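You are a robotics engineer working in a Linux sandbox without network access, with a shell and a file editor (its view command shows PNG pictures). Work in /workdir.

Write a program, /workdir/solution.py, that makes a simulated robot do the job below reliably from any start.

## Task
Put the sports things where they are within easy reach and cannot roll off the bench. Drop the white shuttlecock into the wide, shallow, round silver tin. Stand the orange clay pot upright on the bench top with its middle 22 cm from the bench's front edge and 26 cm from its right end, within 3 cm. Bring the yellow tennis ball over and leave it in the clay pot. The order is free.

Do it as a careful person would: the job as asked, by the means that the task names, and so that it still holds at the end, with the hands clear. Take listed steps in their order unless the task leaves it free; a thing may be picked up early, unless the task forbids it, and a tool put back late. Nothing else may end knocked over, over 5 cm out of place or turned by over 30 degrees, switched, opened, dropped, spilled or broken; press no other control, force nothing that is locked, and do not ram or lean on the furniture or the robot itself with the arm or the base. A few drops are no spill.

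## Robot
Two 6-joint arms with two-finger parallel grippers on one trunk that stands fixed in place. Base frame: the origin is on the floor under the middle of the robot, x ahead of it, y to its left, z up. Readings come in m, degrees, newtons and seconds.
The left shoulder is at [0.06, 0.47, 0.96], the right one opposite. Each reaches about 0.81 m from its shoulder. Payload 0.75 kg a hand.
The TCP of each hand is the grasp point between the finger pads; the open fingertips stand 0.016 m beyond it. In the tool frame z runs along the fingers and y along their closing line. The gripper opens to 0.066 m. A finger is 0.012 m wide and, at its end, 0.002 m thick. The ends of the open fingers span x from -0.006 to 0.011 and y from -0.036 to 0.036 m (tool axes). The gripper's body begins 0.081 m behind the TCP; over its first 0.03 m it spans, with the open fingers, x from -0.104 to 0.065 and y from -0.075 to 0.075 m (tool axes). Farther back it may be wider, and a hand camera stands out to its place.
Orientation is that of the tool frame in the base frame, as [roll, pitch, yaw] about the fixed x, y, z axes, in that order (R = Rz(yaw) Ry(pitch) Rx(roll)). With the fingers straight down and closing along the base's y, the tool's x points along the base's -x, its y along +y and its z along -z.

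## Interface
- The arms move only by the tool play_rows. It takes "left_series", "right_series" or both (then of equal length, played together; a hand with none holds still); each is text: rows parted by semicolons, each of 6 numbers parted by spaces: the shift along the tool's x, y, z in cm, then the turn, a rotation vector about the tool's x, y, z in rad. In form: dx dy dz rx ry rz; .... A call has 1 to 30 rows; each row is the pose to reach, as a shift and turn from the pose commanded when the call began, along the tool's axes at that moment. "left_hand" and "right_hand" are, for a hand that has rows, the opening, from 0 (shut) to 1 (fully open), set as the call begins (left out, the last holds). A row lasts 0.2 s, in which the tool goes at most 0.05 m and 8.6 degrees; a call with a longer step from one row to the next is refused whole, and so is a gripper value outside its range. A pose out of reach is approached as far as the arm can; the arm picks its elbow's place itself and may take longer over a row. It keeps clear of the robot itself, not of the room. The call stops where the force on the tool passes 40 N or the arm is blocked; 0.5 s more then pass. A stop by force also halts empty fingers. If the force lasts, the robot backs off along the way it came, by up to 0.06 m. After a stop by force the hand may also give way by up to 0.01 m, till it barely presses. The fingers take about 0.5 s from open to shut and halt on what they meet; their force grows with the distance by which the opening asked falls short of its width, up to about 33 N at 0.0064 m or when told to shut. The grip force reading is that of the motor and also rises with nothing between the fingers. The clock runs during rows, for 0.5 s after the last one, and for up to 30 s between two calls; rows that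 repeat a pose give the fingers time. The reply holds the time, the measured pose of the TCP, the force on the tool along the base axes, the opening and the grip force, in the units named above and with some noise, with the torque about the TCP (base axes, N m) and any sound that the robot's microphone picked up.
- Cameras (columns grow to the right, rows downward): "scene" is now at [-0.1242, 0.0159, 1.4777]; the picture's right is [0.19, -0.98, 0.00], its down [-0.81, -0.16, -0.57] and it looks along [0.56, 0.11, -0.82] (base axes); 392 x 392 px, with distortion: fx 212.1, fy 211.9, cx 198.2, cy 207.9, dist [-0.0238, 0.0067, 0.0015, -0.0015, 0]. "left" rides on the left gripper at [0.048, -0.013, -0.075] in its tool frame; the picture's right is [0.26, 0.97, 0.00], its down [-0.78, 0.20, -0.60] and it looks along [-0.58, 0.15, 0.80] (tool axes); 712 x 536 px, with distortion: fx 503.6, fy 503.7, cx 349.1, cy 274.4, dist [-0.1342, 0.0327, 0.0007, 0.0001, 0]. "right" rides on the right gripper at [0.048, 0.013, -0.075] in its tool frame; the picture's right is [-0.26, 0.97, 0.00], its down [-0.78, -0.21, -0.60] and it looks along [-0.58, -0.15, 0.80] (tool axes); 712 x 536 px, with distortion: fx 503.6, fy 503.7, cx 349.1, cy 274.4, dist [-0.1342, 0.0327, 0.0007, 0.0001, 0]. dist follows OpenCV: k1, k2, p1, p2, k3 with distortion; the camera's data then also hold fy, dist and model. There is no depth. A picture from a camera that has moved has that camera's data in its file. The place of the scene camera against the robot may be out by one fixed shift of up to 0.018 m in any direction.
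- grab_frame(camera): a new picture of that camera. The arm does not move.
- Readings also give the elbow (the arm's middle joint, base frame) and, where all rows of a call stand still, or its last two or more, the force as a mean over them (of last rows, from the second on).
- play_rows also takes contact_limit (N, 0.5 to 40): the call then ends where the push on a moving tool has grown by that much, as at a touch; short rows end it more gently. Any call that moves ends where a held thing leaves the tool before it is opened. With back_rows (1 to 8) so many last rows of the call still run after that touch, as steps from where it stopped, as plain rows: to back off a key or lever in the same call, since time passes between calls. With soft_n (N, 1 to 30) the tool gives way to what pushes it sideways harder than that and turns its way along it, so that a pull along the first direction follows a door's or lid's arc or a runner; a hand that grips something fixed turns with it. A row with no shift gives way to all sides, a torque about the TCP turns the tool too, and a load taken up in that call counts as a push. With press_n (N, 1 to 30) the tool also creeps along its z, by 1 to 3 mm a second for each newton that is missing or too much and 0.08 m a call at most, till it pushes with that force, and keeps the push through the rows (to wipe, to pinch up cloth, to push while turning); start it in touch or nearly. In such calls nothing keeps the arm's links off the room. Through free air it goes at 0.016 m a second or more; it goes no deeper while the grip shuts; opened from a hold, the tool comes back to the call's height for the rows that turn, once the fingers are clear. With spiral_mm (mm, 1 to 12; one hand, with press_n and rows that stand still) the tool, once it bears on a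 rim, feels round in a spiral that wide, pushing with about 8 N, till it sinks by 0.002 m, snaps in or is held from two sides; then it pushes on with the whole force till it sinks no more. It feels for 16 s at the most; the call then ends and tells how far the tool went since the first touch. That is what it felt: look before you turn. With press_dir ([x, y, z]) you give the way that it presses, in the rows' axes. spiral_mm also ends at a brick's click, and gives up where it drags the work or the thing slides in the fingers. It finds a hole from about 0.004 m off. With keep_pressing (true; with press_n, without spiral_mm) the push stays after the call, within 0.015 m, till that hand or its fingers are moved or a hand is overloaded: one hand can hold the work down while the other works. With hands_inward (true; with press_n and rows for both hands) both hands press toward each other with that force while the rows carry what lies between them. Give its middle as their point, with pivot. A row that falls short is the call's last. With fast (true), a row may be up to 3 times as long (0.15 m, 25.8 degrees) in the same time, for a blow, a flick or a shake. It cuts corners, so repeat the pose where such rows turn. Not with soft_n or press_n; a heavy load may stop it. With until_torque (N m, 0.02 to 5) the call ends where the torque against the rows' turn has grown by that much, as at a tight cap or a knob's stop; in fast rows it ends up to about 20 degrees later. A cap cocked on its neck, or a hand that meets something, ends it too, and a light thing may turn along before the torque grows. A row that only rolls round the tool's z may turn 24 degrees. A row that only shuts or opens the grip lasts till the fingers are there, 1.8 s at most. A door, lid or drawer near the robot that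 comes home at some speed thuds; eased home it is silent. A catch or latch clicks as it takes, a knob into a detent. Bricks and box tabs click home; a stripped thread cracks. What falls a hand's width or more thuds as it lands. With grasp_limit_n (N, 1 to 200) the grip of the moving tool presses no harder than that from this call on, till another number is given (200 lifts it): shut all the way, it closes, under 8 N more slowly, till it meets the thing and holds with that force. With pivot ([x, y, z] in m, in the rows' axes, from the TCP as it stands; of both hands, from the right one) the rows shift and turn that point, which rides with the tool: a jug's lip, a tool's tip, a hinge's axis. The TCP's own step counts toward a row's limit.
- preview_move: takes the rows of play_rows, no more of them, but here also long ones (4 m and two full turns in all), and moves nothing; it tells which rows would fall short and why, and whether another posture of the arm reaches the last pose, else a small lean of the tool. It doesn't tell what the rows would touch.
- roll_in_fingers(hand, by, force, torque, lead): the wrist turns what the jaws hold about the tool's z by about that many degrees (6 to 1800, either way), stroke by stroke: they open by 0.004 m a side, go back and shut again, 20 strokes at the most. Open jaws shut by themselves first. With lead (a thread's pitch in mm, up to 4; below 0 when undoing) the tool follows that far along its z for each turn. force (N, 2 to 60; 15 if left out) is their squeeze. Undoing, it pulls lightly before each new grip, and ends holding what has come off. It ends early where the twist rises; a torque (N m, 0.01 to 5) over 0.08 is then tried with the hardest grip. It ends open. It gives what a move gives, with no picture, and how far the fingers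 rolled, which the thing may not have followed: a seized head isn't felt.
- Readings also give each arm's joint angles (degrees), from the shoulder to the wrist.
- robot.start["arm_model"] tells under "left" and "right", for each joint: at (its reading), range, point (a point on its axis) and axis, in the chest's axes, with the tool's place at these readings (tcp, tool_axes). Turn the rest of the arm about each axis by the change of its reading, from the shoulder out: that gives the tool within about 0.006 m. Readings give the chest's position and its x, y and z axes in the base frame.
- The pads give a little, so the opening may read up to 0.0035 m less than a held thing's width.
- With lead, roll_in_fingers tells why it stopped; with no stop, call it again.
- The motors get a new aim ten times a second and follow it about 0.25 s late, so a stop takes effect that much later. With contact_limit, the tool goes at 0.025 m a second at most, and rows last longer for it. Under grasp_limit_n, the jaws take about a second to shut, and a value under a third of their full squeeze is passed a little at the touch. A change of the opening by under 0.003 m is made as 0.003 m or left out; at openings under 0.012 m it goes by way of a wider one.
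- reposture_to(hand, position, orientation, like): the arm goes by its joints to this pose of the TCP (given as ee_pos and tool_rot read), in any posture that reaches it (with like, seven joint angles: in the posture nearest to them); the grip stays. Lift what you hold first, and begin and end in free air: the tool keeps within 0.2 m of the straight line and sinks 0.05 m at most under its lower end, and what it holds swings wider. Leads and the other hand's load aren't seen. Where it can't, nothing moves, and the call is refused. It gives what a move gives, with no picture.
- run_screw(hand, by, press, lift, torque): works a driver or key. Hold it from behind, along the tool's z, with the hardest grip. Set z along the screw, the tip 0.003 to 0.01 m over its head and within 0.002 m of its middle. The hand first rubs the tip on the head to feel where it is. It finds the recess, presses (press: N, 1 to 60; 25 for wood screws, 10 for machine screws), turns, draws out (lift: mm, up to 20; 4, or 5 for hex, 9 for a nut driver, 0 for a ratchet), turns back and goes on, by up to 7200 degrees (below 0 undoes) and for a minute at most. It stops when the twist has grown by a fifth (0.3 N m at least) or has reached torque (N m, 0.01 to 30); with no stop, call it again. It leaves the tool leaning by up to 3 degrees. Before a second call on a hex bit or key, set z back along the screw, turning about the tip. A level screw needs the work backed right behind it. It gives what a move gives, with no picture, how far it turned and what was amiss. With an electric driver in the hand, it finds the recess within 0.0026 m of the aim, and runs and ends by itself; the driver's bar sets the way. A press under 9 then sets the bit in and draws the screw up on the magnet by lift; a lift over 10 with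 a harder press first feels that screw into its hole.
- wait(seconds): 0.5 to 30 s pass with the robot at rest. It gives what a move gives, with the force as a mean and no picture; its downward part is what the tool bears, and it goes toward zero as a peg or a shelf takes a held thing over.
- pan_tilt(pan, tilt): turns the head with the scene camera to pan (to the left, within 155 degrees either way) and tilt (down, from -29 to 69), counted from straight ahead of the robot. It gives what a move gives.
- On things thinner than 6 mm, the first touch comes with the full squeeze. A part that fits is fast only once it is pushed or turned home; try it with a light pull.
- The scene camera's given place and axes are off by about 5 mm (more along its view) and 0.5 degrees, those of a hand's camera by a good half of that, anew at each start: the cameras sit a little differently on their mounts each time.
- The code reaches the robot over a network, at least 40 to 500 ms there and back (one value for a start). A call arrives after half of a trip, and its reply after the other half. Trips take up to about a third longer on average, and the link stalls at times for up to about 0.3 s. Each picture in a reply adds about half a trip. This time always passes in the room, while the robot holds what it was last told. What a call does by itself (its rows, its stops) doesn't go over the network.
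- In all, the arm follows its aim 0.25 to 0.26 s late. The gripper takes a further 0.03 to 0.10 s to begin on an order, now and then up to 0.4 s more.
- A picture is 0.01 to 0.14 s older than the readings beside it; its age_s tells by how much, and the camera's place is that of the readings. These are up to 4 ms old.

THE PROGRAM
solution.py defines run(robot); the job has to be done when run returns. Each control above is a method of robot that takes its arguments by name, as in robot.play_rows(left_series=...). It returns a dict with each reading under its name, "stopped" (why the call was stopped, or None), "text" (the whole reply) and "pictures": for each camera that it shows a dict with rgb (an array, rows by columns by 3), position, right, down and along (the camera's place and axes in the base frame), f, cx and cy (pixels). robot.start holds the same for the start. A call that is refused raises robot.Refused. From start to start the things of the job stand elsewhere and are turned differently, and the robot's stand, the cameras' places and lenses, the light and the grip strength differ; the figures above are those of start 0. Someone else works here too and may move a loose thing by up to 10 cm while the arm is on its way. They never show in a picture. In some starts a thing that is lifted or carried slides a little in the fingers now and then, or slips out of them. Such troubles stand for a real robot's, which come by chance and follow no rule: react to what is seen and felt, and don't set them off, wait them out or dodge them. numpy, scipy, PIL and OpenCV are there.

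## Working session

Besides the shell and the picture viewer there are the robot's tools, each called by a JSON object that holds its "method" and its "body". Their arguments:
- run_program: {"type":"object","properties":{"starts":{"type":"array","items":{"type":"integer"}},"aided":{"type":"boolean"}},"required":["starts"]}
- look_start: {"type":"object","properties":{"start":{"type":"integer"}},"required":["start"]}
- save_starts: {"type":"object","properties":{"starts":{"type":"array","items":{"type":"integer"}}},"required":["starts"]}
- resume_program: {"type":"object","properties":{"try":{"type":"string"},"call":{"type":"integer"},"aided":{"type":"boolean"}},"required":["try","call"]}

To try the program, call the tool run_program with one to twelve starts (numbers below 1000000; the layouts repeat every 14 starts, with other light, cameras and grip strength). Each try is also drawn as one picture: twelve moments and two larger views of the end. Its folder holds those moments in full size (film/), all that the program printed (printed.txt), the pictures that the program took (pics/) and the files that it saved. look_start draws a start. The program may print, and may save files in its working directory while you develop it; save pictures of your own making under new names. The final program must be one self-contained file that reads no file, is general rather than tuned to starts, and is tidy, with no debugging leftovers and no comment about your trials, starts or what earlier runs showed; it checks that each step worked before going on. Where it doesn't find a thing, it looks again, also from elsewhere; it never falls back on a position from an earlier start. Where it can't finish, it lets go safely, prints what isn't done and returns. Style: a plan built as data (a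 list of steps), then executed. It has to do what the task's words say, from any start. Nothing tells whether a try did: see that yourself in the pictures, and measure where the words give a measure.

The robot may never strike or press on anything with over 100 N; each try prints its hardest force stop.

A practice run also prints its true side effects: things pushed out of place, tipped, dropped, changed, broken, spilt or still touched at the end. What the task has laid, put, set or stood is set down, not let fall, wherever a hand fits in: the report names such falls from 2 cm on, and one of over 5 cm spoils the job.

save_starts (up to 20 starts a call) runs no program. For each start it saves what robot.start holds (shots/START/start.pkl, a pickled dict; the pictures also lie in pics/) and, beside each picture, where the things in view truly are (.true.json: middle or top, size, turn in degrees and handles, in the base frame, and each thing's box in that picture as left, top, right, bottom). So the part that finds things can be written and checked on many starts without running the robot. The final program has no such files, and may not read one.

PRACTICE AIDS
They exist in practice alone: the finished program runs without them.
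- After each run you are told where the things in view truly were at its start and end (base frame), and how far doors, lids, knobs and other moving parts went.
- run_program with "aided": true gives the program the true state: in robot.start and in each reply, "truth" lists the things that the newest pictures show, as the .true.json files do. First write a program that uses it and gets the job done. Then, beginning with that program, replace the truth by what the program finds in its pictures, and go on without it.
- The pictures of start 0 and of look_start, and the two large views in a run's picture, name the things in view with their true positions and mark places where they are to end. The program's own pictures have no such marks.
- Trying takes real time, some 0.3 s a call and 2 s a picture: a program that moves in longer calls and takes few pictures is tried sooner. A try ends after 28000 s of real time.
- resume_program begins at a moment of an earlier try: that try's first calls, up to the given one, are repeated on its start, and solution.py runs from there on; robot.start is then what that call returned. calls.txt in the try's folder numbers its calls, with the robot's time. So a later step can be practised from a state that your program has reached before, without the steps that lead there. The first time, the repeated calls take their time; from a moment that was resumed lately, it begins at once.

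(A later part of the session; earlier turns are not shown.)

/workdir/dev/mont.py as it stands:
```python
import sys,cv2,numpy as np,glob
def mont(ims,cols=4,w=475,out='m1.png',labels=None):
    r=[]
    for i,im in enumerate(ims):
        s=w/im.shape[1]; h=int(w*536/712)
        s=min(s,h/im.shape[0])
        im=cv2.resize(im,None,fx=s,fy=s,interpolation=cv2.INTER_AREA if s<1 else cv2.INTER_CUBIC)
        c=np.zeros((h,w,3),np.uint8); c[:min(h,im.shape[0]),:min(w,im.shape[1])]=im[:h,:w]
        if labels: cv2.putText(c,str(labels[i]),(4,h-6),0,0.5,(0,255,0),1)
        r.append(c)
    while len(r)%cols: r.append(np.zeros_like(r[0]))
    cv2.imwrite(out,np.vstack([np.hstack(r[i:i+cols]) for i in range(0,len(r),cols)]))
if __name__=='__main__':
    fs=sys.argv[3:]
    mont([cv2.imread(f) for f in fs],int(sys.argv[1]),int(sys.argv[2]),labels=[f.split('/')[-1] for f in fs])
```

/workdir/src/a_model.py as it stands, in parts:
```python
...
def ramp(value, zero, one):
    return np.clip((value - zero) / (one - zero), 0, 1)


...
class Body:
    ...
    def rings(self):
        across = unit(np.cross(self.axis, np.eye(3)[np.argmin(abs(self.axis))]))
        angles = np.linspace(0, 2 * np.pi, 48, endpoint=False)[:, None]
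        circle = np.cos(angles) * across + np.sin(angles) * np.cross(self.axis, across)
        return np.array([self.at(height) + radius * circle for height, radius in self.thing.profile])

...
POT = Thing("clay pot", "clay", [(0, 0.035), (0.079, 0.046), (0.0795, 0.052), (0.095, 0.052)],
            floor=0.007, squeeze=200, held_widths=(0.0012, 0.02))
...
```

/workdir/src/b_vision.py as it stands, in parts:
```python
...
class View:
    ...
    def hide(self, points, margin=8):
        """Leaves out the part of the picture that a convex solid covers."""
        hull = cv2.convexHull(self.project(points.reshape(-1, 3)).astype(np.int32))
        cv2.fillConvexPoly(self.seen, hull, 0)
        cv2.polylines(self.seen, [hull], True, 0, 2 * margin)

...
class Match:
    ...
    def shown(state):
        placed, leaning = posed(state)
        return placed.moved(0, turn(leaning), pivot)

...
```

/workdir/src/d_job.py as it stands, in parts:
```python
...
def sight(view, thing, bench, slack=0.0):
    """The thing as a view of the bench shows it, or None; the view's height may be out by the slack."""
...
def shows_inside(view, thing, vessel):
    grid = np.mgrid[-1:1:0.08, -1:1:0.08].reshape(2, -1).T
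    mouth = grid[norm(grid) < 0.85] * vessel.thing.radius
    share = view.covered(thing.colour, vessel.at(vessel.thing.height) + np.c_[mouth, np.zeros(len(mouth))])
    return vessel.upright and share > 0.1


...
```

```bash
cd /workdir && cat src/d_job.py; cat src/z_debug.py; cat build.sh
```

```text
# ------------------------------------------------------------------------------------- the job

@dataclass(frozen=True)
class Step:
    """Put a thing into a vessel, or stand it at a mark: so far from the bench's front edge and right end."""

    thing: Thing
    into: Thing = None
    mark: tuple = None

    def __str__(self):
        return f"{self.thing.name} " + (f"into the {self.into.name}" if self.into else "onto its mark")


PLAN = [
    Step(SHUTTLECOCK, into=TIN),
    Step(POT, mark=(0.22, 0.26)),
    Step(BALL, into=POT),
]
MARK_TOLERANCE = 0.017
ATTEMPTS = 7  # for each step
HEAD_POSES = [(0, 48), (-18, 54), (30, 45)]  # pan and tilt
LOOKOUTS = [("right", [0.42, -0.36, 1.15], 80), ("left", [0.42, 0.42, 1.15], -80), ("left", [0.36, 0.4, 1.15], 45)]
BETWEEN_THE_ARMS = np.array([0.32, 0.0, BENCH_HEIGHT])
TILTS = range(0, 51, 5)
SWINGS = range(-75, 76, 15)
# The stops on the way into a grip: how far short of it, and how exactly along the tool's axes. The camera
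# looks again at each. The ball is as wide as the open fingers.
STAGES = {
    SHUTTLECOCK: [(0.045, 0.005), (0, (0.004, 0.004, 0.003))],
    POT: [(0.05, 0.005), (0.02, 0.004), (0, (0.006, 0.006, 0.0025))],
    BALL: [(0.045, 0.005), (0.024, (0.004, 0.002, 0.005)), (0.016, (0.004, 0.0015, 0.005)), (0, 0.004)],
}
CARRY_GAP = 0.028  # between a carried thing and what it passes over


def grip_pose(body, rotation, wall):
    """The pose that takes the ball round its middle, the pot by its collar, the shuttlecock by its cork."""
    if body.thing is POT:  # the fingertips stay above the ledge inside, on which the pot would hang askew
        return Pose(body.at(0.085) + rotation @ [-0.008, wall * 0.0495, -0.016], rotation)
    return Pose((body.middle if body.thing is BALL else body.at(0.069)) - 0.008 * rotation[:, 2], rotation)


def viewing_pose(body, rotation):
    """A pose over all loose things from which the camera sees the body just beyond the fingertips."""
    height = BENCH_HEIGHT + max(0.145, body.thing.height + 0.09)
    line = rotation @ [-np.sin(np.radians(25)), 0, np.cos(np.radians(25))]
    eye = rotation @ CAMERA
    return Pose(body.middle + line * (height - body.middle[2] + eye[2]) / line[2] - eye, rotation)


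def resting_pose(held, rotation, target):
    """The pose that leaves the held thing on the bench at a point, or as deep in a vessel as the fingers fit."""
    body = held.moved(0, rotation)
    if not isinstance(target, Body):
        return Pose(target - [*body.at(0.01)[:2], body.bottom], rotation)
    if target.thing is POT:
        centre = (body.middle + rotation @ [0.004, 0, -0.025]) / 2
        return Pose(target.at(POT.height - 0.007 + 0.018 * norm(rotation[:2, 2])) - centre * [1, 1, 0], rotation)
    return Pose(target.at(target.thing.floor + 0.003) - [*body.middle[:2], body.bottom], rotation)


def hovering_pose(held, rotation, target, gap=CARRY_GAP):
    """The pose over the resting one in which the held thing clears the bench or the vessel's rim."""
    rest = resting_pose(held, rotation, target)
    level = target.at(target.thing.height)[2] if isinstance(target, Body) else target[2]
    return rest.shifted((level + gap - rest.carry(held).bottom) * UP)


def sight(view, thing, bench, slack=0.0):
    """The thing as a view of the bench shows it, or None; the view's height may be out by the slack."""
    guess, score = search(view, TIN_MOUTH if thing is TIN else thing, bench.point(0.28, 0.55), 0.65, bench.holds)
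    if score < 0.3:
        return None
    match = fit_at_rest(view, guess, guess.foot, slack, 0)
    return Body(thing, match.body.foot, match.body.axis) if match.good and match.support > 0.65 else None


def shows_inside(view, thing, vessel):
    grid = np.mgrid[-1:1:0.08, -1:1:0.08].reshape(2, -1).T
    mouth = grid[norm(grid) < 0.85] * vessel.thing.radius
    share = view.covered(thing.colour, vessel.at(vessel.thing.height) + np.c_[mouth, np.zeros(len(mouth))])
    return vessel.upright and share > 0.1


class Job:
    def __init__(self, robot, plan):
        self.robot, self.plan = robot, plan
        self.readings = dict(robot.start)
        self.hands = {side: Hand(robot, side, self.readings) for side in SHOULDERS}
        self.bench = None
        self.sighted = {}  # the things as the head camera shows them
        self.bodies = {}  # the same as the hands find them, or should
        self.within = {}  # the vessel that a thing is in
        self.bias = np.zeros(3)  # from the head camera's places to those of the hands

    # -- looking the bench over

    def obstacles(self, *leaving_out):
        return [body for thing, body in self.bodies.items() if thing not in leaving_out]

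    def park(self):
        for side, hand in self.hands.items():
            if norm(hand.pose.position - PARKED[side]) > 0.03:
                hand.travel(Pose(PARKED[side], aimed(0, 0)), self.obstacles(), within=0.02)

    def head_view(self, pan, tilt):
        if norm(np.subtract(self.readings["head pan, tilt"], (pan, tilt))) > 1:
            self.readings.update(self.robot.pan_tilt(pan=pan, tilt=tilt))
        view = View(self.robot.grab_frame(camera="scene")["pictures"]["scene"])
        for hand in self.hands.values():
            hand.hide_in(view, self.bias)
        return view

    def views(self):
        """Views of the bench, each with its slack: from the head in several poses, then from the hands."""
        for pan, tilt in HEAD_POSES:
            yield self.head_view(pan, tilt), 0.0
        for side, position, yaw in LOOKOUTS if self.bench else []:
            self.hands[side].travel(Pose(np.array(position), aimed(yaw, 0)), self.obstacles(), within=0.02)
            view = self.hands[side].look()
            view.eye -= self.bias
            self.park()
            yield view, 0.015

    def survey(self):
        """Parks the hands and finds the bench and the things, taking further views while some are missing."""
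        self.park()
        self.sighted, self.within = {}, {}
        vessels = {step.thing: step.into for step in self.plan if step.into}
        for view, slack in self.views():
            self.bench = self.bench or find_bench(view)
            if not self.bench:
                continue
            shown = {}
            for thing in (JUG, *vessels.values(), *vessels):
                if shown.get(vessels.get(thing)) and shows_inside(view, thing, shown[vessels[thing]]):
                    self.within[thing] = vessels[thing]
                else:
                    shown[thing] = sight(view, thing, self.bench, slack)
            self.sighted = {thing: body for thing, body in (*shown.items(), *self.sighted.items())
                            if body and thing not in self.within}
            self.bodies = {thing: body.moved(self.bias) for thing, body in self.sighted.items()}
            if {*vessels, *vessels.values()} <= {*self.sighted, *self.within}:
                return

    def holds(self, step):
        if step.into:
            return self.within.get(step.thing) is step.into
        body = self.sighted.get(step.thing)
        return bool(body) and body.upright and norm(body.foot[:2] - self.bench.point(*step.mark)) < MARK_TOLERANCE

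    # -- choosing how to do it

    def spot(self, from_front, from_right):
        return on_bench(self.bench.point(from_front, from_right) + self.bias[:2])

    def free_spot(self, thing, near):
        """A place on the bench near the point that is clear of the other things and of the marks."""
        taken = self.obstacles(thing)
        taken += [standing(step.thing, self.spot(*step.mark)) for step in self.plan
                  if step.mark and step.thing is not thing]
        spots = [self.spot(back, left) for back in np.arange(0.09, 0.36, 0.02) for left in np.arange(0.1, 1.0, 0.02)]
        return min(spots, key=lambda spot: 20 * norm(spot - near)
                   + min(crowding(clearance(spot[None], taken) - thing.radius - 0.035), 100))

    def choose_rest(self, hand, held, target):
        """The cost and the hand's rotation of the best way to leave the held thing at the target."""
        vessel = target.thing if isinstance(target, Body) else None
        heading = hand.heading(target.foot if vessel else target)
        obstacles = self.obstacles(held.thing, vessel)
        best = (np.inf, None)
        for tilt, swing in product(range(0, 26, 5) if vessel is POT else TILTS, SWINGS):
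            rotation = aimed(heading + swing, tilt)
            if held.thing is BALL:
                cost = tilt / (4 if vessel else 15)
            else:
                slant = np.degrees(np.arccos(np.clip((rotation @ held.axis)[2], -1, 1)))
                cost = min(slant, abs(slant - 105)) / (5 if vessel else 2)
            cost += abs(swing) / 45
            if cost < best[0]:
                poses = [resting_pose(held, rotation, target), hovering_pose(held, rotation, target)]
                best = min(best, (cost + hand.cost(poses, obstacles, FULL_OPENING), rotation), key=itemgetter(0))
        return best

    def choose_grip(self, body, target, hands):
        """The hand, rotation and wall with which to take the body and bring it to the target, or None."""
        obstacles = self.obstacles(body.thing)
        best = (np.inf, None)
        for hand, tilt, wall in product(hands, TILTS, (-1, 1) if body.thing is POT else (0,)):
            yaws = hand.heading(body.middle) + np.array(SWINGS)
            if not body.upright:
                yaws = np.degrees(np.arctan2(body.axis[1], body.axis[0])) + np.array([0, 180])
            options = []
            for yaw in yaws:
                grip = grip_pose(body, aimed(yaw, tilt), wall)
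                poses = [viewing_pose(body, grip.rotation), grip.shifted(-0.045 * grip.pointing), grip,
                         grip.shifted(0.04 * UP)]
                swing = abs((yaw - hand.heading(body.middle) + 180) % 360 - 180)
                awkward = tilt / 15 + 2 * ramp(tilt, 35, 50) + swing / 45
                options.append((awkward + hand.cost(poses, obstacles, FULL_OPENING), grip))
            cost, grip = min(options, key=itemgetter(0))
            if cost < best[0]:
                cost += self.choose_rest(hand, grip.take(body), target)[0]
                best = min(best, (cost, (hand, grip.rotation, wall)), key=itemgetter(0))
        return best[1]

    # -- taking a thing

    def inspect(self, hand, thing, view):
        """Finds the thing in the hand's view and tells whether it still is as it was thought to be."""
        guess = self.bodies[thing]
        body = hand.find(view, guess)
        if not body:
            raise Setback(f"the {thing.name} does not show where it was")
        self.bodies[thing] = body
        return norm((body.middle - guess.middle)[:2]) < 0.025 and body.axis @ guess.axis > 0.9

    def approach(self, thing, target):
        """Brings a hand to where it sees the thing well, following it if it has been moved."""
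        hands = self.hands.values()
        for _ in range(4):
            choice = self.choose_grip(self.bodies[thing], target, hands)
            if not choice:
                raise Setback(f"no hand can take the {thing.name} where it is")
            hand, rotation, _ = choice
            hands = [hand]
            hand.travel(viewing_pose(self.bodies[thing], rotation), self.obstacles(), within=0.012)
            if self.inspect(hand, thing, hand.look()):
                return choice
        raise Setback(f"the {thing.name} does not stay in one place")

    def pick_up(self, thing, target):
        """Takes the thing with a hand that can bring it to the target, and returns that hand."""
        hand, rotation, wall = self.approach(thing, target)
        for back, within in STAGES[thing]:
            grip = grip_pose(self.bodies[thing], rotation, wall)
            hand.move(grip.shifted(-back * grip.pointing), CARRYING if back > 0.03 else CREEPING, within)
            if not back:
                break
            body = hand.track(hand.look(), self.bodies[thing])
            if not body or norm(body.middle - self.bodies[thing].middle) > 0.02:
                raise Setback(f"the {thing.name} is not where the hand came to take it")
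            self.bodies[thing] = body
        hand.level = body.bottom - BENCH_HEIGHT
        offset = (body.middle - self.sighted[thing].middle) * [1, 1, 0]
        if norm(offset - self.bias) < 0.03:
            self.bias = offset
        hand.set_fingers(0, thing.squeeze)
        if not hand.grips(thing):
            raise Setback(f"the fingers missed the {thing.name}")
        hand.held = hand.pose.take(self.bodies.pop(thing))
        self.bodies = {other: self.sighted[other].moved(self.bias + hand.level * UP) for other in self.bodies}
        hand.move(hand.pose.shifted(CARRY_GAP * UP), CREEPING, 0.008)
        hand.check_hold()
        return hand

    # -- leaving it

    def rest_rotation(self, hand, target):
        rotation = self.choose_rest(hand, hand.held, target)[1]
        if rotation is None:
            raise Setback(f"the {hand.held.thing.name} cannot be brought to its place")
        return rotation

    def line_up(self, hand, vessel):
        """Brings the held thing over the vessel, following it if it is moved; returns the hand's rotation."""
        for _ in range(4):
            rotation = self.rest_rotation(hand, self.bodies[vessel])
            hand.travel(hovering_pose(hand.held, rotation, self.bodies[vessel]), self.obstacles(), 0.006)
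            body = sight(self.head_view(*HEAD_POSES[0]), vessel, self.bench)
            if not body:
                raise Setback(f"the {vessel.name} does not show under the hand")
            last, self.sighted[vessel] = self.sighted[vessel], body
            if norm(body.foot - last.foot) < 0.008:
                return rotation
            self.bodies[vessel] = body.moved(self.bias + hand.level * UP)
        raise Setback(f"the {vessel.name} does not stay in one place")

    def put_into(self, hand, vessel):
        rotation = self.line_up(hand, vessel)
        for gap in (0.003, -0.012) if vessel is POT else ():  # the pot leaves the fingers little room
            hand.move(hovering_pose(hand.held, rotation, self.bodies[POT], gap), CREEPING, (0.003, 0.003, 0.006))
            body = hand.track(hand.check_hold(), self.bodies[POT], reach=0.016)
            if not body:
                raise Setback("the clay pot does not show round the ball")
            self.bodies[POT] = body
        hand.lower(resting_pose(hand.held, rotation, self.bodies[vessel]))
        self.let_go(hand)

    def put_down(self, hand, spot):
        target = spot + hand.level * UP
        rotation = self.rest_rotation(hand, target)
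        hand.travel(hovering_pose(hand.held, rotation, target), self.obstacles(), 0.004)
        hand.check_hold()
        hand.lower(resting_pose(hand.held, rotation, target))
        self.let_go(hand)

    @staticmethod
    def let_go(hand):
        """Opens the fingers just enough, and draws the hand back and up."""
        held, hand.held = hand.held, None
        hand.set_fingers(FULL_OPENING if held is None else hand.width + 0.024)
        pose = hand.pose
        hand.move(pose.shifted(-0.04 * unit(pose.pointing - UP)), CREEPING, 0.012)
        hand.move(pose.shifted(-0.1 * unit(pose.pointing - 0.3 * UP)), CARRYING, 0.02)
        hand.set_fingers(FULL_OPENING)

    # -- the steps

    def set_aside(self, thing, near):
        spot = self.free_spot(thing, near)
        self.put_down(self.pick_up(thing, spot), spot)

    def attempt(self, step):
        """Does the step, or what has to come before: clearing its mark, or handing its thing to the other arm."""
        for thing in filter(None, (step.thing, step.into)):
            if thing not in self.bodies:
                raise Setback(f"the {thing.name} is nowhere to be seen")
            if thing.floor and not self.bodies[thing].upright:
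                raise Setback(f"the {thing.name} lies on its side")
        target = self.bodies[step.into] if step.into else self.spot(*step.mark)
        for thing in (BALL, SHUTTLECOCK) if step.mark else ():
            if thing in self.bodies and clearance(target[None], [self.bodies[thing]]) < step.thing.radius + 0.015:
                return self.set_aside(thing, self.bodies[thing].foot)
        if not self.choose_grip(self.bodies[step.thing], target, self.hands.values()):
            return self.set_aside(step.thing, BETWEEN_THE_ARMS)
        hand = self.pick_up(step.thing, target)
        if step.into:
            return self.put_into(hand, step.into)
        return self.put_down(hand, self.spot(*step.mark))

    def make_safe(self, hand):
        """Sets down what the hand still holds, and draws it up from the bench."""
        for _ in range(3):
            try:
                if hand.held:
                    self.put_down(hand, self.free_spot(hand.held.thing, hand.pose.carry(hand.held).foot))
                elif hand.width < FULL_OPENING - 0.002 or hand.pose.position[2] < BENCH_HEIGHT + 0.14:
                    self.let_go(hand)
                return
            except Setback as setback:
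                print(f"While making the {hand.side} hand safe: {setback}")

    def execute(self):
        """Does the steps that do not hold, until all do or their attempts are spent; returns those left."""
        attempts = dict.fromkeys(self.plan, 0)
        undone = self.plan
        for _ in range((ATTEMPTS + 1) * len(self.plan)):
            try:
                self.survey()
                undone = [step for step in self.plan if not self.holds(step)]
                step = next((step for step in undone if attempts[step] < ATTEMPTS), None)
                if not step:
                    break
                attempts[step] += 1
                self.attempt(step)
            except Setback as setback:
                print(f"Setback: {setback}")
                for hand in self.hands.values():
                    self.make_safe(hand)
        return undone


def run(robot):
    undone = Job(robot, PLAN).execute()
    print("Not done: " + "; ".join(map(str, undone)) if undone else "All done.")


# ---- development wrapper
import pickle as _pk, time as _tm, traceback as _tb
np.set_printoptions(precision=1, suppress=True, linewidth=200)
_NAMES={'tennis ball':'tennis ball','shuttlecock':'shuttlecock','clay pot':'clay pot','tin':'chain bath tin',"tin's mouth":'chain bath tin','jug':'oil measuring jug'}
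class _Spy:
    def __init__(s,r):
        s.r=r; s.start=r.start; s.Refused=r.Refused; s.last=dict(r.start); s.truth={}; s.log=[]; s.n=0; s.lines=[]; s.note(r.start); s.fits=[]
    def note(s,rep):
        s.last.update(rep)
        for t in rep.get('truth') or []:
            if 'centre' in t and t['name'] in _NAMES.values():
                old=s.truth.get(t['name'])
                if old and (norm(np.subtract(old['centre'],t['centre']))>0.0025 or abs(old.get('tilt',0)-t.get('tilt',0))>2): s.say('      TRUTH',t['name'],t['centre'],'tilt',t.get('tilt'))
                s.truth[t['name']]=t
    def say(s,*a): s.lines.append(' '.join(map(str,a)))
    def __getattr__(s,name):
        def f(**k):
            rep=getattr(s.r,name)(**k); s.n+=name!='grab_frame'
            if name=='play_rows':
                h='left' if 'left_series' in k else 'right'; rows=k[h+'_series'].split(';')
                s.say('  #%d t%.0f %s n%d d'%(s.n,rep['t'],h[0],len(rows)),np.array(rows[-1].split(),float)[:3]*10,'p',np.array(rep[h+'_ee_pos'])*1000,'F',rep[h+'_ft_force'],'w',rep[h+'_gripper_width'],rep[h+'_gripper_force'],'s%.0f'%(1000*norm(np.array(rep[h+'_ee_pos'])-SHOULDERS[h]-0.2*Rotation.from_euler('xyz',rep[h+'_tool_rot'],degrees=True).as_matrix()[:,2])),rep['stopped'] or '',*[f'{a}={b}' for a,b in rep.items() if 'sound' in a or 'heard' in a])
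                if rep['stopped']: s.say(rep['text'][:400])
            s.note(rep)
            if name=='grab_frame':
                s.log.append(({a:b for a,b in s.last.items() if a not in('pictures','truth','text')},k['camera'],rep['pictures'][k['camera']],dict(s.truth)))
                s.say('  PIC',len(s.log)-1,k['camera'])
            return rep
        return f
_run,_fit,_search=run,fit,search
def run(robot):
    global fit,search,print
    spy=_Spy(robot); t0=_tm.time()
    def fit(view,body,pivot,*a,**k):
        m=_fit(view,body,pivot,*a,**k); t=spy.truth.get(_NAMES[body.thing.name]); sh=m.body.moved(0,turn(m.lean),pivot)
        spy.fits.append((len(spy.log)-1,body.thing.name,view.outline(sh)[0],m.good))
        if m.body.upright or m.good:
            mid=sh.middle if 'slide' in k else m.body.middle
            spy.say('    fit',body.thing.name,'held' if 'slide' in k else '','' if m.body.upright else 'LYING','sup %.2f view %.2f'%(m.support,m.in_view),'at',mid*1000,'chg',(mid-body.middle)*1000,'lean',m.lean[:2],*(['err',(mid-t['centre'])*1000] if t else []))
        return m
    def search(view,thing,*a,**k):
        b,sc=_search(view,thing,*a,**k); spy.say('    search',thing.name,b.foot[:2]*1000,'%.2f'%sc); return b,sc
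    import builtins
    def print(*a): spy.say('PRINT',*a); builtins.print(*a)
    for n in 'survey attempt approach pick_up put_down put_into set_aside'.split():
        def wrap(f,n=n):
            def g(*a,**k):
                spy.say('>',n,*[x for x in a[1:] if isinstance(x,Step)]); r=f(*a,**k)
                if n=='approach': spy.say('    choice',r[0].side,'tilt %.0f'%np.degrees(np.arccos(-r[1][2,2])),'yaw %.0f'%np.degrees(np.arctan2(-r[1][0,1],r[1][1,1])),r[2])
                if n=='survey' and a[0].bench: spy.say('    mark',a[0].bench.point(.22,.26)*1000,'bias',a[0].bias*1000)
                return r
            return g
        setattr(Job,n,wrap(getattr(Job,n)))
    _lg=Job.let_go
    def lg(h): spy.say('> let_go', 'tilt %.0f'%np.degrees(np.arccos(-h.pose.pointing[2]))); _lg(h)
    Job.let_go=staticmethod(lg)
    _cov=View.covered
    def cov(v,c,p): r=_cov(v,c,p); spy.say('    inside',c,'%.2f'%r); return r
    View.covered=cov
    if '_prelude' in globals(): _prelude(spy)
    try: _run(spy)
    finally:
        open('trace.txt','w').write('\n'.join(spy.lines)+'\n')
        _pk.dump((spy.log,spy.fits),open('log.pkl','wb'))
#!/bin/bash
cd /workdir
if [ "$1" = final ]; then cat src/[a-y]_*.py > solution.py; else cat src/[a-z]_*.py > solution.py; fi
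python3 -m py_compile solution.py && rm -rf __pycache__
```

```bash
cd /workdir && cat dev/t5.py dev/load.py; ls runs; ls shots | wc -l
```

```text
exec(open('/workdir/dev/load.py').read())
class R: pass
for i in range(14):
    s,T=shot(f'shots/{i}'); r=R(); r.start=s; j=Job(r,PLAN)
    j.bench=Bench(np.array([0.19,T['parts bench top']['top'][1]-0.7]),np.eye(2))
    j.bodies={th:standing(th,T[NAMES[th]]['centre']) for th in (BALL,SHUTTLECOCK,POT,TIN,JUG)}
    line=f'{i:2d}'; t0=time.time()
    for st in PLAN:
        b=j.bodies[st.thing]; tg=j.bodies[st.into] if st.into else j.spot(*st.mark); c=j.choose_grip(b,tg,j.hands.values())
        if c:
            h,Rm,w=c; g=grip_pose(b,Rm,w); cost,rot=j.choose_rest(h,g.take(b),tg); rest=resting_pose(g.take(b),rot,tg)
            f=lambda p:'t%2.0f s%3.0f'%(np.degrees(np.arccos(-p.pointing[2])),np.degrees(np.arctan2(p.forward[1],p.forward[0]))-h.heading(p.position))
            line+=f' | {h.side[0]} {f(g)} w{w:2d} -> {f(rest)} c{cost:.1f}'
        else: line+=' | NONE'
        if st.into: j.bodies.pop(st.thing)
        else: j.bodies[st.thing]=standing(st.thing,tg)
    print(line,'%.1fs'%(time.time()-t0))
import sys,glob,pickle,json,time
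sys.path.insert(0,'/workdir/dev')
for _f in sorted(glob.glob('/workdir/src/[a-y]_*.py')): exec(compile(open(_f).read(),_f,'exec'))
from mont import mont
np.set_printoptions(precision=1,suppress=True,linewidth=200)
NAMES={BALL:'tennis ball',SHUTTLECOCK:'shuttlecock',POT:'clay pot',TIN:'chain bath tin',TIN_MOUTH:'chain bath tin',JUG:'oil measuring jug'}
def rpose(e,h): return np.array(e[h+'_ee_pos']),Rotation.from_euler('xyz',e[h+'_tool_rot'],degrees=True).as_matrix()
def shot(d):
    s=pickle.load(open(d+'/start.pkl','rb')); T={}
    for c in ('scene','left','right'):
        for t in json.load(open(f'{d}/pics/000_{c}.true.json'))['things']: T[t['name']]=t
    return s,T
def canvas(p):
    K=np.array([[p['f'],0,p['cx']],[0,p['fy'],p['cy']],[0,0,1.]]); K2=K.copy(); K2[0,0]=K2[1,1]=0.93*p['f']
    return cv2.undistort(p['rgb'][...,::-1].copy(),K,np.array(p['dist'],float),None,K2)
def draw(im,v,b,col=(0,255,0),s=1):
    for u in v.outline(b)[0]: cv2.circle(im,(int((u[0]+.5)*s),int((u[1]+.5)*s)),1,col,-1)
002_start3
003_start3
004_start17
007_start3
008_start196
008_start197
008_start198
008_start200
008_start201
008_start202
009_start203
009_start204
009_start205
009_start206
009_start207
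009_start208
009_start209
009_start210
54
```

```bash
cd /workdir && python3 dev/t5.py; sed -i 's/range(0, 26, 5) if vessel is POT/range(0, 16, 5) if vessel is POT/' src/d_job.py; python3 dev/t5.py
```

```text
 0 | l t 0 s  0 w 0 -> t 0 s -0 c0.0 | r t35 s  5 w-1 -> t35 s  5 c0.0 | r t40 s-30 w 0 -> t15 s  0 c5.0 0.8s
 1 | l t20 s -0 w 0 -> t20 s  0 c0.1 | r t30 s  5 w-1 -> t30 s  5 c0.0 | r t10 s-60 w 0 -> t 5 s  0 c2.4 0.9s
 2 | l t30 s  0 w 0 -> t30 s  0 c0.1 | r t15 s  5 w-1 -> t15 s  6 c0.0 | r t20 s -0 w 0 -> t 0 s  0 c0.2 0.8s
 3 | l t30 s  0 w 0 -> t30 s -0 c0.1 | r t 0 s  6 w-1 -> t 0 s  6 c0.0 | r t20 s-45 w 0 -> t 0 s  0 c0.2 0.8s
 4 | l t10 s  0 w 0 -> t10 s -0 c0.1 | r t25 s  5 w-1 -> t25 s  5 c0.0 | r t30 s-30 w 0 -> t15 s  0 c5.0 0.9s
 5 | l t25 s  0 w 0 -> t25 s  0 c0.1 | r t25 s -5 w 1 -> t25 s -6 c0.0 | r t20 s-45 w 0 -> t 0 s  0 c0.2 0.8s
 6 | l t25 s  0 w 0 -> t25 s  0 c0.0 | r t10 s -6 w 1 -> t10 s -5 c0.0 | r t40 s-60 w 0 -> t 5 s  0 c2.4 0.7s
 7 | l t25 s  0 w 0 -> t25 s -0 c0.0 | r t15 s  5 w-1 -> t15 s  6 c0.0 | r t 0 s 15 w 0 -> t 0 s  0 c0.2 0.7s
 8 | l t25 s  0 w 0 -> t25 s  0 c0.0 | r t10 s -6 w 1 -> t10 s -5 c0.0 | r t50 s  0 w 0 -> t 5 s  0 c2.4 0.7s
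 9 | l t25 s -0 w 0 -> t25 s  0 c0.3 | r t35 s  5 w-1 -> t35 s  6 c0.0 | r t35 s  0 w 0 -> t 5 s  0 c2.4 1.0s
10 | l t25 s  0 w 0 -> t25 s  0 c0.0 | r t35 s -5 w 1 -> t35 s -5 c0.0 | r t40 s-30 w 0 -> t15 s  0 c5.0 1.0s
11 | l t25 s 15 w 0 -> t25 s -0 c0.2 | r t30 s  5 w-1 -> t30 s  6 c0.0 | r t35 s-60 w 0 -> t 0 s  0 c0.2 0.8s
12 | l t20 s -0 w 0 -> t20 s -0 c0.3 | r t20 s -5 w 1 -> t20 s -5 c0.0 | r t25 s -0 w 0 -> t15 s  0 c5.0 1.0s
13 | l t10 s  0 w 0 -> t10 s  0 c0.0 | r t35 s  5 w-1 -> t35 s  6 c0.0 | r t30 s-15 w 0 -> t 5 s  0 c2.4 0.7s
 0 | l t 0 s  0 w 0 -> t 0 s -0 c0.0 | r t35 s  5 w-1 -> t35 s  5 c0.0 | r t40 s-30 w 0 -> t15 s  0 c5.0 0.7s
 1 | l t20 s -0 w 0 -> t20 s  0 c0.1 | r t30 s  5 w-1 -> t30 s  5 c0.0 | r t10 s-60 w 0 -> t 5 s  0 c2.4 0.9s
 2 | l t30 s  0 w 0 -> t30 s  0 c0.1 | r t15 s  5 w-1 -> t15 s  6 c0.0 | r t20 s -0 w 0 -> t 0 s  0 c0.2 0.7s
 3 | l t30 s  0 w 0 -> t30 s -0 c0.1 | r t 0 s  6 w-1 -> t 0 s  6 c0.0 | r t20 s-45 w 0 -> t 0 s  0 c0.2 0.7s
 4 | l t10 s  0 w 0 -> t10 s -0 c0.1 | r t25 s  5 w-1 -> t25 s  5 c0.0 | r t30 s-30 w 0 -> t15 s  0 c5.0 0.7s
 5 | l t25 s  0 w 0 -> t25 s  0 c0.1 | r t25 s -5 w 1 -> t25 s -6 c0.0 | r t20 s-45 w 0 -> t 0 s  0 c0.2 0.7s
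 6 | l t25 s  0 w 0 -> t25 s  0 c0.0 | r t10 s -6 w 1 -> t10 s -5 c0.0 | r t40 s-60 w 0 -> t 5 s  0 c2.4 0.6s
 7 | l t25 s  0 w 0 -> t25 s -0 c0.0 | r t15 s  5 w-1 -> t15 s  6 c0.0 | r t 0 s 15 w 0 -> t 0 s  0 c0.2 0.7s
 8 | l t25 s  0 w 0 -> t25 s  0 c0.0 | r t10 s -6 w 1 -> t10 s -5 c0.0 | r t50 s  0 w 0 -> t 5 s  0 c2.4 0.6s
 9 | l t25 s -0 w 0 -> t25 s  0 c0.3 | r t35 s  5 w-1 -> t35 s  6 c0.0 | r t35 s  0 w 0 -> t 5 s  0 c2.4 0.8s
10 | l t25 s  0 w 0 -> t25 s  0 c0.0 | r t35 s -5 w 1 -> t35 s -5 c0.0 | r t40 s-30 w 0 -> t15 s  0 c5.0 0.8s
11 | l t25 s 15 w 0 -> t25 s -0 c0.2 | r t30 s  5 w-1 -> t30 s  6 c0.0 | r t35 s-60 w 0 -> t 0 s  0 c0.2 0.7s
12 | l t20 s -0 w 0 -> t20 s -0 c0.3 | r t20 s -5 w 1 -> t20 s -5 c0.0 | r t25 s -0 w 0 -> t15 s  0 c5.0 0.7s
13 | l t10 s  0 w 0 -> t10 s  0 c0.0 | r t35 s  5 w-1 -> t35 s  6 c0.0 | r t30 s-15 w 0 -> t 5 s  0 c2.4 0.4s
```

```bash
cd /workdir && grep -n -E "^>|choice|mark|PRINT" runs/009_start210/trace.txt | head -50; tail -60 runs/009_start210/trace.txt | cut -c1-190
```

```text
1:> survey
17:    mark [426.1 -39. ] bias [0. 0. 0.]
18:> attempt shuttlecock into the tin
19:> pick_up
20:> approach
26:    choice left tilt 0 yaw -24 0
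39:> put_into
68:> let_go tilt 0
75:> survey
88:    mark [426.1 -39. ] bias [-16.4  -8.   -0. ]
89:> attempt clay pot onto its mark
90:> pick_up
91:> approach
97:    choice right tilt 35 yaw 33 -1
116:> put_down
132:> let_go tilt 35
138:> survey
151:    mark [426.1 -39. ] bias [-28.9  -6.5   0. ]
152:> attempt tennis ball into the clay pot
153:> pick_up
154:> approach
160:    choice left tilt 0 yaw -51 0
180:> put_into
220:> let_go tilt 25
227:> survey
238:    mark [426.1 -39. ] bias [-17.2  -5.6  -0. ]
239:PRINT All done.
> put_into
  #61 t170 l n6 d [  0.9   0.3 -60. ] p [376.2 102.7 982.2] F [0.0, 0.2, -8.1] w 0.0605 25.0 s536 
      TRUTH tennis ball [0.376, 0.1, 0.974] tilt 8
  #62 t172 l n4 d [  2.2   0.1 -40. ] p [ 374.3  105.2 1022.1] F [-0.7, 1.9, -9.0] w 0.0605 25.1 s551 
      TRUTH tennis ball [0.373, 0.102, 1.015] tilt 8
  #63 t175 l n6 d [-52.1 -29.8  -0.9] p [ 382.3   49.5 1041. ] F [-12.7, 19.2, -7.2] w 0.0605 25.3 s566 
      TRUTH tennis ball [0.382, 0.045, 1.034] tilt 10
  #64 t177 l n6 d [-50.  -26.1  20.4] p [ 393.4   -8.5 1030. ] F [-15.0, 22.4, -8.5] w 0.0605 25.3 s580 
      TRUTH tennis ball [0.394, -0.013, 1.023] tilt 17
  #65 t179 l n4 d [-32.8 -16.2  19.5] p [ 401.5  -49.2 1022.8] F [-13.0, 20.2, -7.4] w 0.0605 25.3 s589 
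      TRUTH tennis ball [0.402, -0.054, 1.017] tilt 23
  #66 t180 l n2 d [0.9 0.2 0.2] p [ 401.5  -49.5 1023. ] F [-11.5, 18.9, -6.6] w 0.0605 24.8 s590 
  PIC 17 scene
    search clay pot [417.4 -38.7] 0.66
    fit clay pot   sup 0.98 view 0.73 at [413.9 -39.3 907.5] chg [-3.5 -0.6  0. ] lean [0. 0.] err [14.9  5.7  0.5]
  #67 t184 l n7 d [11.8  0.3 22.9] p [402.7 -51.9 988.7] F [10.6, -17.3, 5.7] w 0.0605 24.8 s580 
      TRUTH tennis ball [0.403, -0.057, 0.983] tilt 23
  #68 t186 l n4 d [-0.3  0.7 -9.3] p [401.6 -49.9 986. ] F [6.3, -10.7, -2.0] w 0.0605 25.5 s580 
      TRUTH tennis ball [0.402, -0.055, 0.98] tilt 22
  #69 t187 l n4 d [ -3.3   0.5 -10.8] p [400.6 -47.8 994.1] F [5.9, -11.8, -3.1] w 0.0605 25.5 s579 
      TRUTH tennis ball [0.401, -0.053, 0.988] tilt 22
  PIC 18 left
    fit tennis ball held  sup 1.00 view 0.72 at [405.1 -52.8 984.7] chg [ 0.5  0.4 -0.5] lean [0.7 0.5] err [ 4.1  0.2 -3.3]
    fit clay pot   sup 0.97 view 0.26 at [403.  -41.7 905.9] chg [3.6 3.6 0.9] lean [ 0.2 -0.4] err [ 4.   3.3 -1.1]
  #70 t190 l n4 d [4.4 4.9 9.4] p [405.  -44.9 986.5] F [10.8, -18.1, 1.4] w 0.0605 24.4 s574 
      TRUTH tennis ball [0.406, -0.05, 0.981] tilt 23
  PIC 19 left
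    fit tennis ball held  sup 1.00 view 0.72 at [409.1 -50.1 977.2] chg [-0.5 -0.1 -0. ] lean [0.1 0.5] err [ 3.1 -0.1 -3.8]
    fit clay pot   sup 1.00 view 0.25 at [403.8 -42.4 905.1] chg [ 0.8 -0.8 -0.8] lean [0.2 0.1] err [ 4.8  2.6 -1.9]
  #71 t193 l n4 d [ 4.1  0.1 11.3] p [405.9 -44.6 975.7] F [16.6, -24.2, 4.6] w 0.0605 25.4 s570 
      TRUTH tennis ball [0.407, -0.05, 0.97] tilt 23
  #72 t195 l n4 d [ 4.4 -0.9 11.2] p [406.6 -45.7 968.7] F [14.1, -17.9, 4.3] w 0.0605 25.6 s567 
      TRUTH tennis ball [0.408, -0.051, 0.963] tilt 24
  #73 t197 l n4 d [ 5.6 -0.9 10.6] p [405.6 -44.9 961.7] F [0.6, 1.7, -1.3] w 0.0605 24.5 s565 
      TRUTH tennis ball [0.406, -0.05, 0.956] tilt 23
  #74 t199 l n3 d [ 3.  -0.5  8. ] p [406.1 -46.1 960.1] F [4.8, -5.0, 4.1] w 0.0605 25.3 s564 
      TRUTH tennis ball [0.407, -0.052, 0.954] tilt 24
  #75 t200 l n3 d [ 3.5 -0.2  5.9] p [404.5 -45.3 955.8] F [-15.0, 21.6, -7.2] w 0.0605 24.6 s564 
      TRUTH tennis ball [0.406, -0.051, 0.95] tilt 23
  #76 t202 l n2 d [0.2 0.7 2.8] p [405.8 -47.1 954.3] F [2.8, -4.5, 4.6] w 0.0605 25.5 s564 
> let_go tilt 25
  #77 t204 l n6 d [0. 0. 0.] p [405.3 -47.5 954. ] F [0.6, -0.7, 2.8] w 0.0658 0.1 s564 
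      TRUTH tennis ball [0.4, -0.045, 0.898] tilt 67
  #78 t207 l n10 d [ -8.8  -0.1 -39. ] p [400.5 -40.4 967.5] F [2.1, -2.3, -6.5] w 0.0661 0.0 s569 
  #79 t210 l n7 d [ -9.8   0.1 -23.6] p [400.6 -38.9 992.8] F [0.7, -1.1, -7.9] w 0.0661 0.0 s569 
  #80 t212 l n6 d [ -2.2  -0.4 -60.2] p [ 387.7  -19.4 1049.7] F [2.1, -3.4, -7.0] w 0.0661 0.1 s571 
  #81 t214 l n6 d [0. 0. 0.] p [ 387.3  -19.2 1051.2] F [0.2, -0.5, -6.2] w 0.0661 0.0 s571 
> survey
  #82 t220 l n24 d [ 468.9  171.7 -335.3] p [ 215.8  556.2 1144.4] F [-4.1, -5.1, -11.9] w 0.0661 0.0 s424 
  PIC 20 scene
    search jug [577.4  73.3] 0.57
    fit jug   sup 0.98 view 1.00 at [572.1  69.7 925. ] chg [-5.3 -3.6  0. ] lean [0. 0.] err [32.1  7.7  0. ]
    search tin's mouth [481.4 241.3] 0.76
    fit tin's mouth   sup 1.00 view 1.00 at [481.5 241.3 890. ] chg [ 0.  -0.1  0. ] lean [0. 0.] err [20.5  9.3  0. ]
    search clay pot [413.4 -38.7] 0.42
    fit clay pot   sup 1.00 view 1.00 at [418.4 -38.8 907.5] chg [ 5.  -0.2  0. ] lean [0. 0.] err [17.4  5.2  0.5]
    inside white 0.33
    inside yellow 0.23
    mark [426.1 -39. ] bias [-17.2  -5.6  -0. ]
PRINT All done.
```

```bash
cd /workdir && python3 - <<'E'
import re
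p='src/d_job.py'; s=open(p).read()
s=s.replace("range(0, 16, 5) if vessel is POT","range(0, 26, 5) if vessel is POT")
s=s.replace("cost = tilt / (4 if vessel else 15)","cost = tilt / 4 + 10 * ramp(tilt, 15, 25) if vessel else tilt / 15")
s=s.replace('''def sight(view, thing, bench, slack=0.0):''','''def sight(view, thing, bench, slack=0.0, least=0.3):''')
s=s.replace("    if score < 0.3:\n        return None\n    match = fit_at_rest","    if score < least:\n        return None\n    match = fit_at_rest")
old=s[s.index("                if shown.get(vessels.get(thing)) and shows_inside"):s.index("            self.sighted = {thing: body for thing, body in (*shown")]
new='''                vessel = shown.get(vessels.get(thing))
                inside = vessel and shows_inside(view, thing, vessel)
                if inside:  # a plain sight of it elsewhere counts for more
                    view.hide(vessel.rings(), margin=1)
                shown[thing] = sight(view, thing, self.bench, slack, least=0.6 if inside else 0.3)
                if inside and not shown[thing]:
                    self.within[thing] = vessel.thing
'''
s=s.replace(old,new)
open(p,'w').write(s)
E
sed -n '/def survey/,/def holds/p' src/d_job.py; ./build.sh; python3 dev/t5.py | cut -c1-130 | head -5
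```

```text
    def survey(self):
        """Parks the hands and finds the bench and the things, taking further views while some are missing."""
        self.park()
        self.sighted, self.within = {}, {}
        vessels = {step.thing: step.into for step in self.plan if step.into}
        for view, slack in self.views():
            self.bench = self.bench or find_bench(view)
            if not self.bench:
                continue
            shown = {}
            for thing in (JUG, *vessels.values(), *vessels):
                vessel = shown.get(vessels.get(thing))
                inside = vessel and shows_inside(view, thing, vessel)
                if inside:  # a plain sight of it elsewhere counts for more
                    view.hide(vessel.rings(), margin=1)
                shown[thing] = sight(view, thing, self.bench, slack, least=0.6 if inside else 0.3)
                if inside and not shown[thing]:
                    self.within[thing] = vessel.thing
            self.sighted = {thing: body for thing, body in (*shown.items(), *self.sighted.items())
                            if body and thing not in self.within}
            self.bodies = {thing: body.moved(self.bias) for thing, body in self.sighted.items()}
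            if {*vessels, *vessels.values()} <= {*self.sighted, *self.within}:
                return

    def holds(self, step):
 0 | l t 0 s  0 w 0 -> t 0 s -0 c0.0 | r t35 s  5 w-1 -> t35 s  5 c0.0 | r t40 s-30 w 0 -> t15 s  0 c5.0 0.7s
 1 | l t20 s -0 w 0 -> t20 s  0 c0.1 | r t30 s  5 w-1 -> t30 s  5 c0.0 | r t10 s-60 w 0 -> t 5 s  0 c2.4 0.9s
 2 | l t30 s  0 w 0 -> t30 s  0 c0.1 | r t15 s  5 w-1 -> t15 s  6 c0.0 | r t20 s -0 w 0 -> t 0 s  0 c0.2 0.8s
 3 | l t30 s  0 w 0 -> t30 s -0 c0.1 | r t 0 s  6 w-1 -> t 0 s  6 c0.0 | r t20 s-45 w 0 -> t 0 s  0 c0.2 0.8s
 4 | l t10 s  0 w 0 -> t10 s -0 c0.1 | r t25 s  5 w-1 -> t25 s  5 c0.0 | r t30 s-30 w 0 -> t15 s  0 c5.0 0.8s
```

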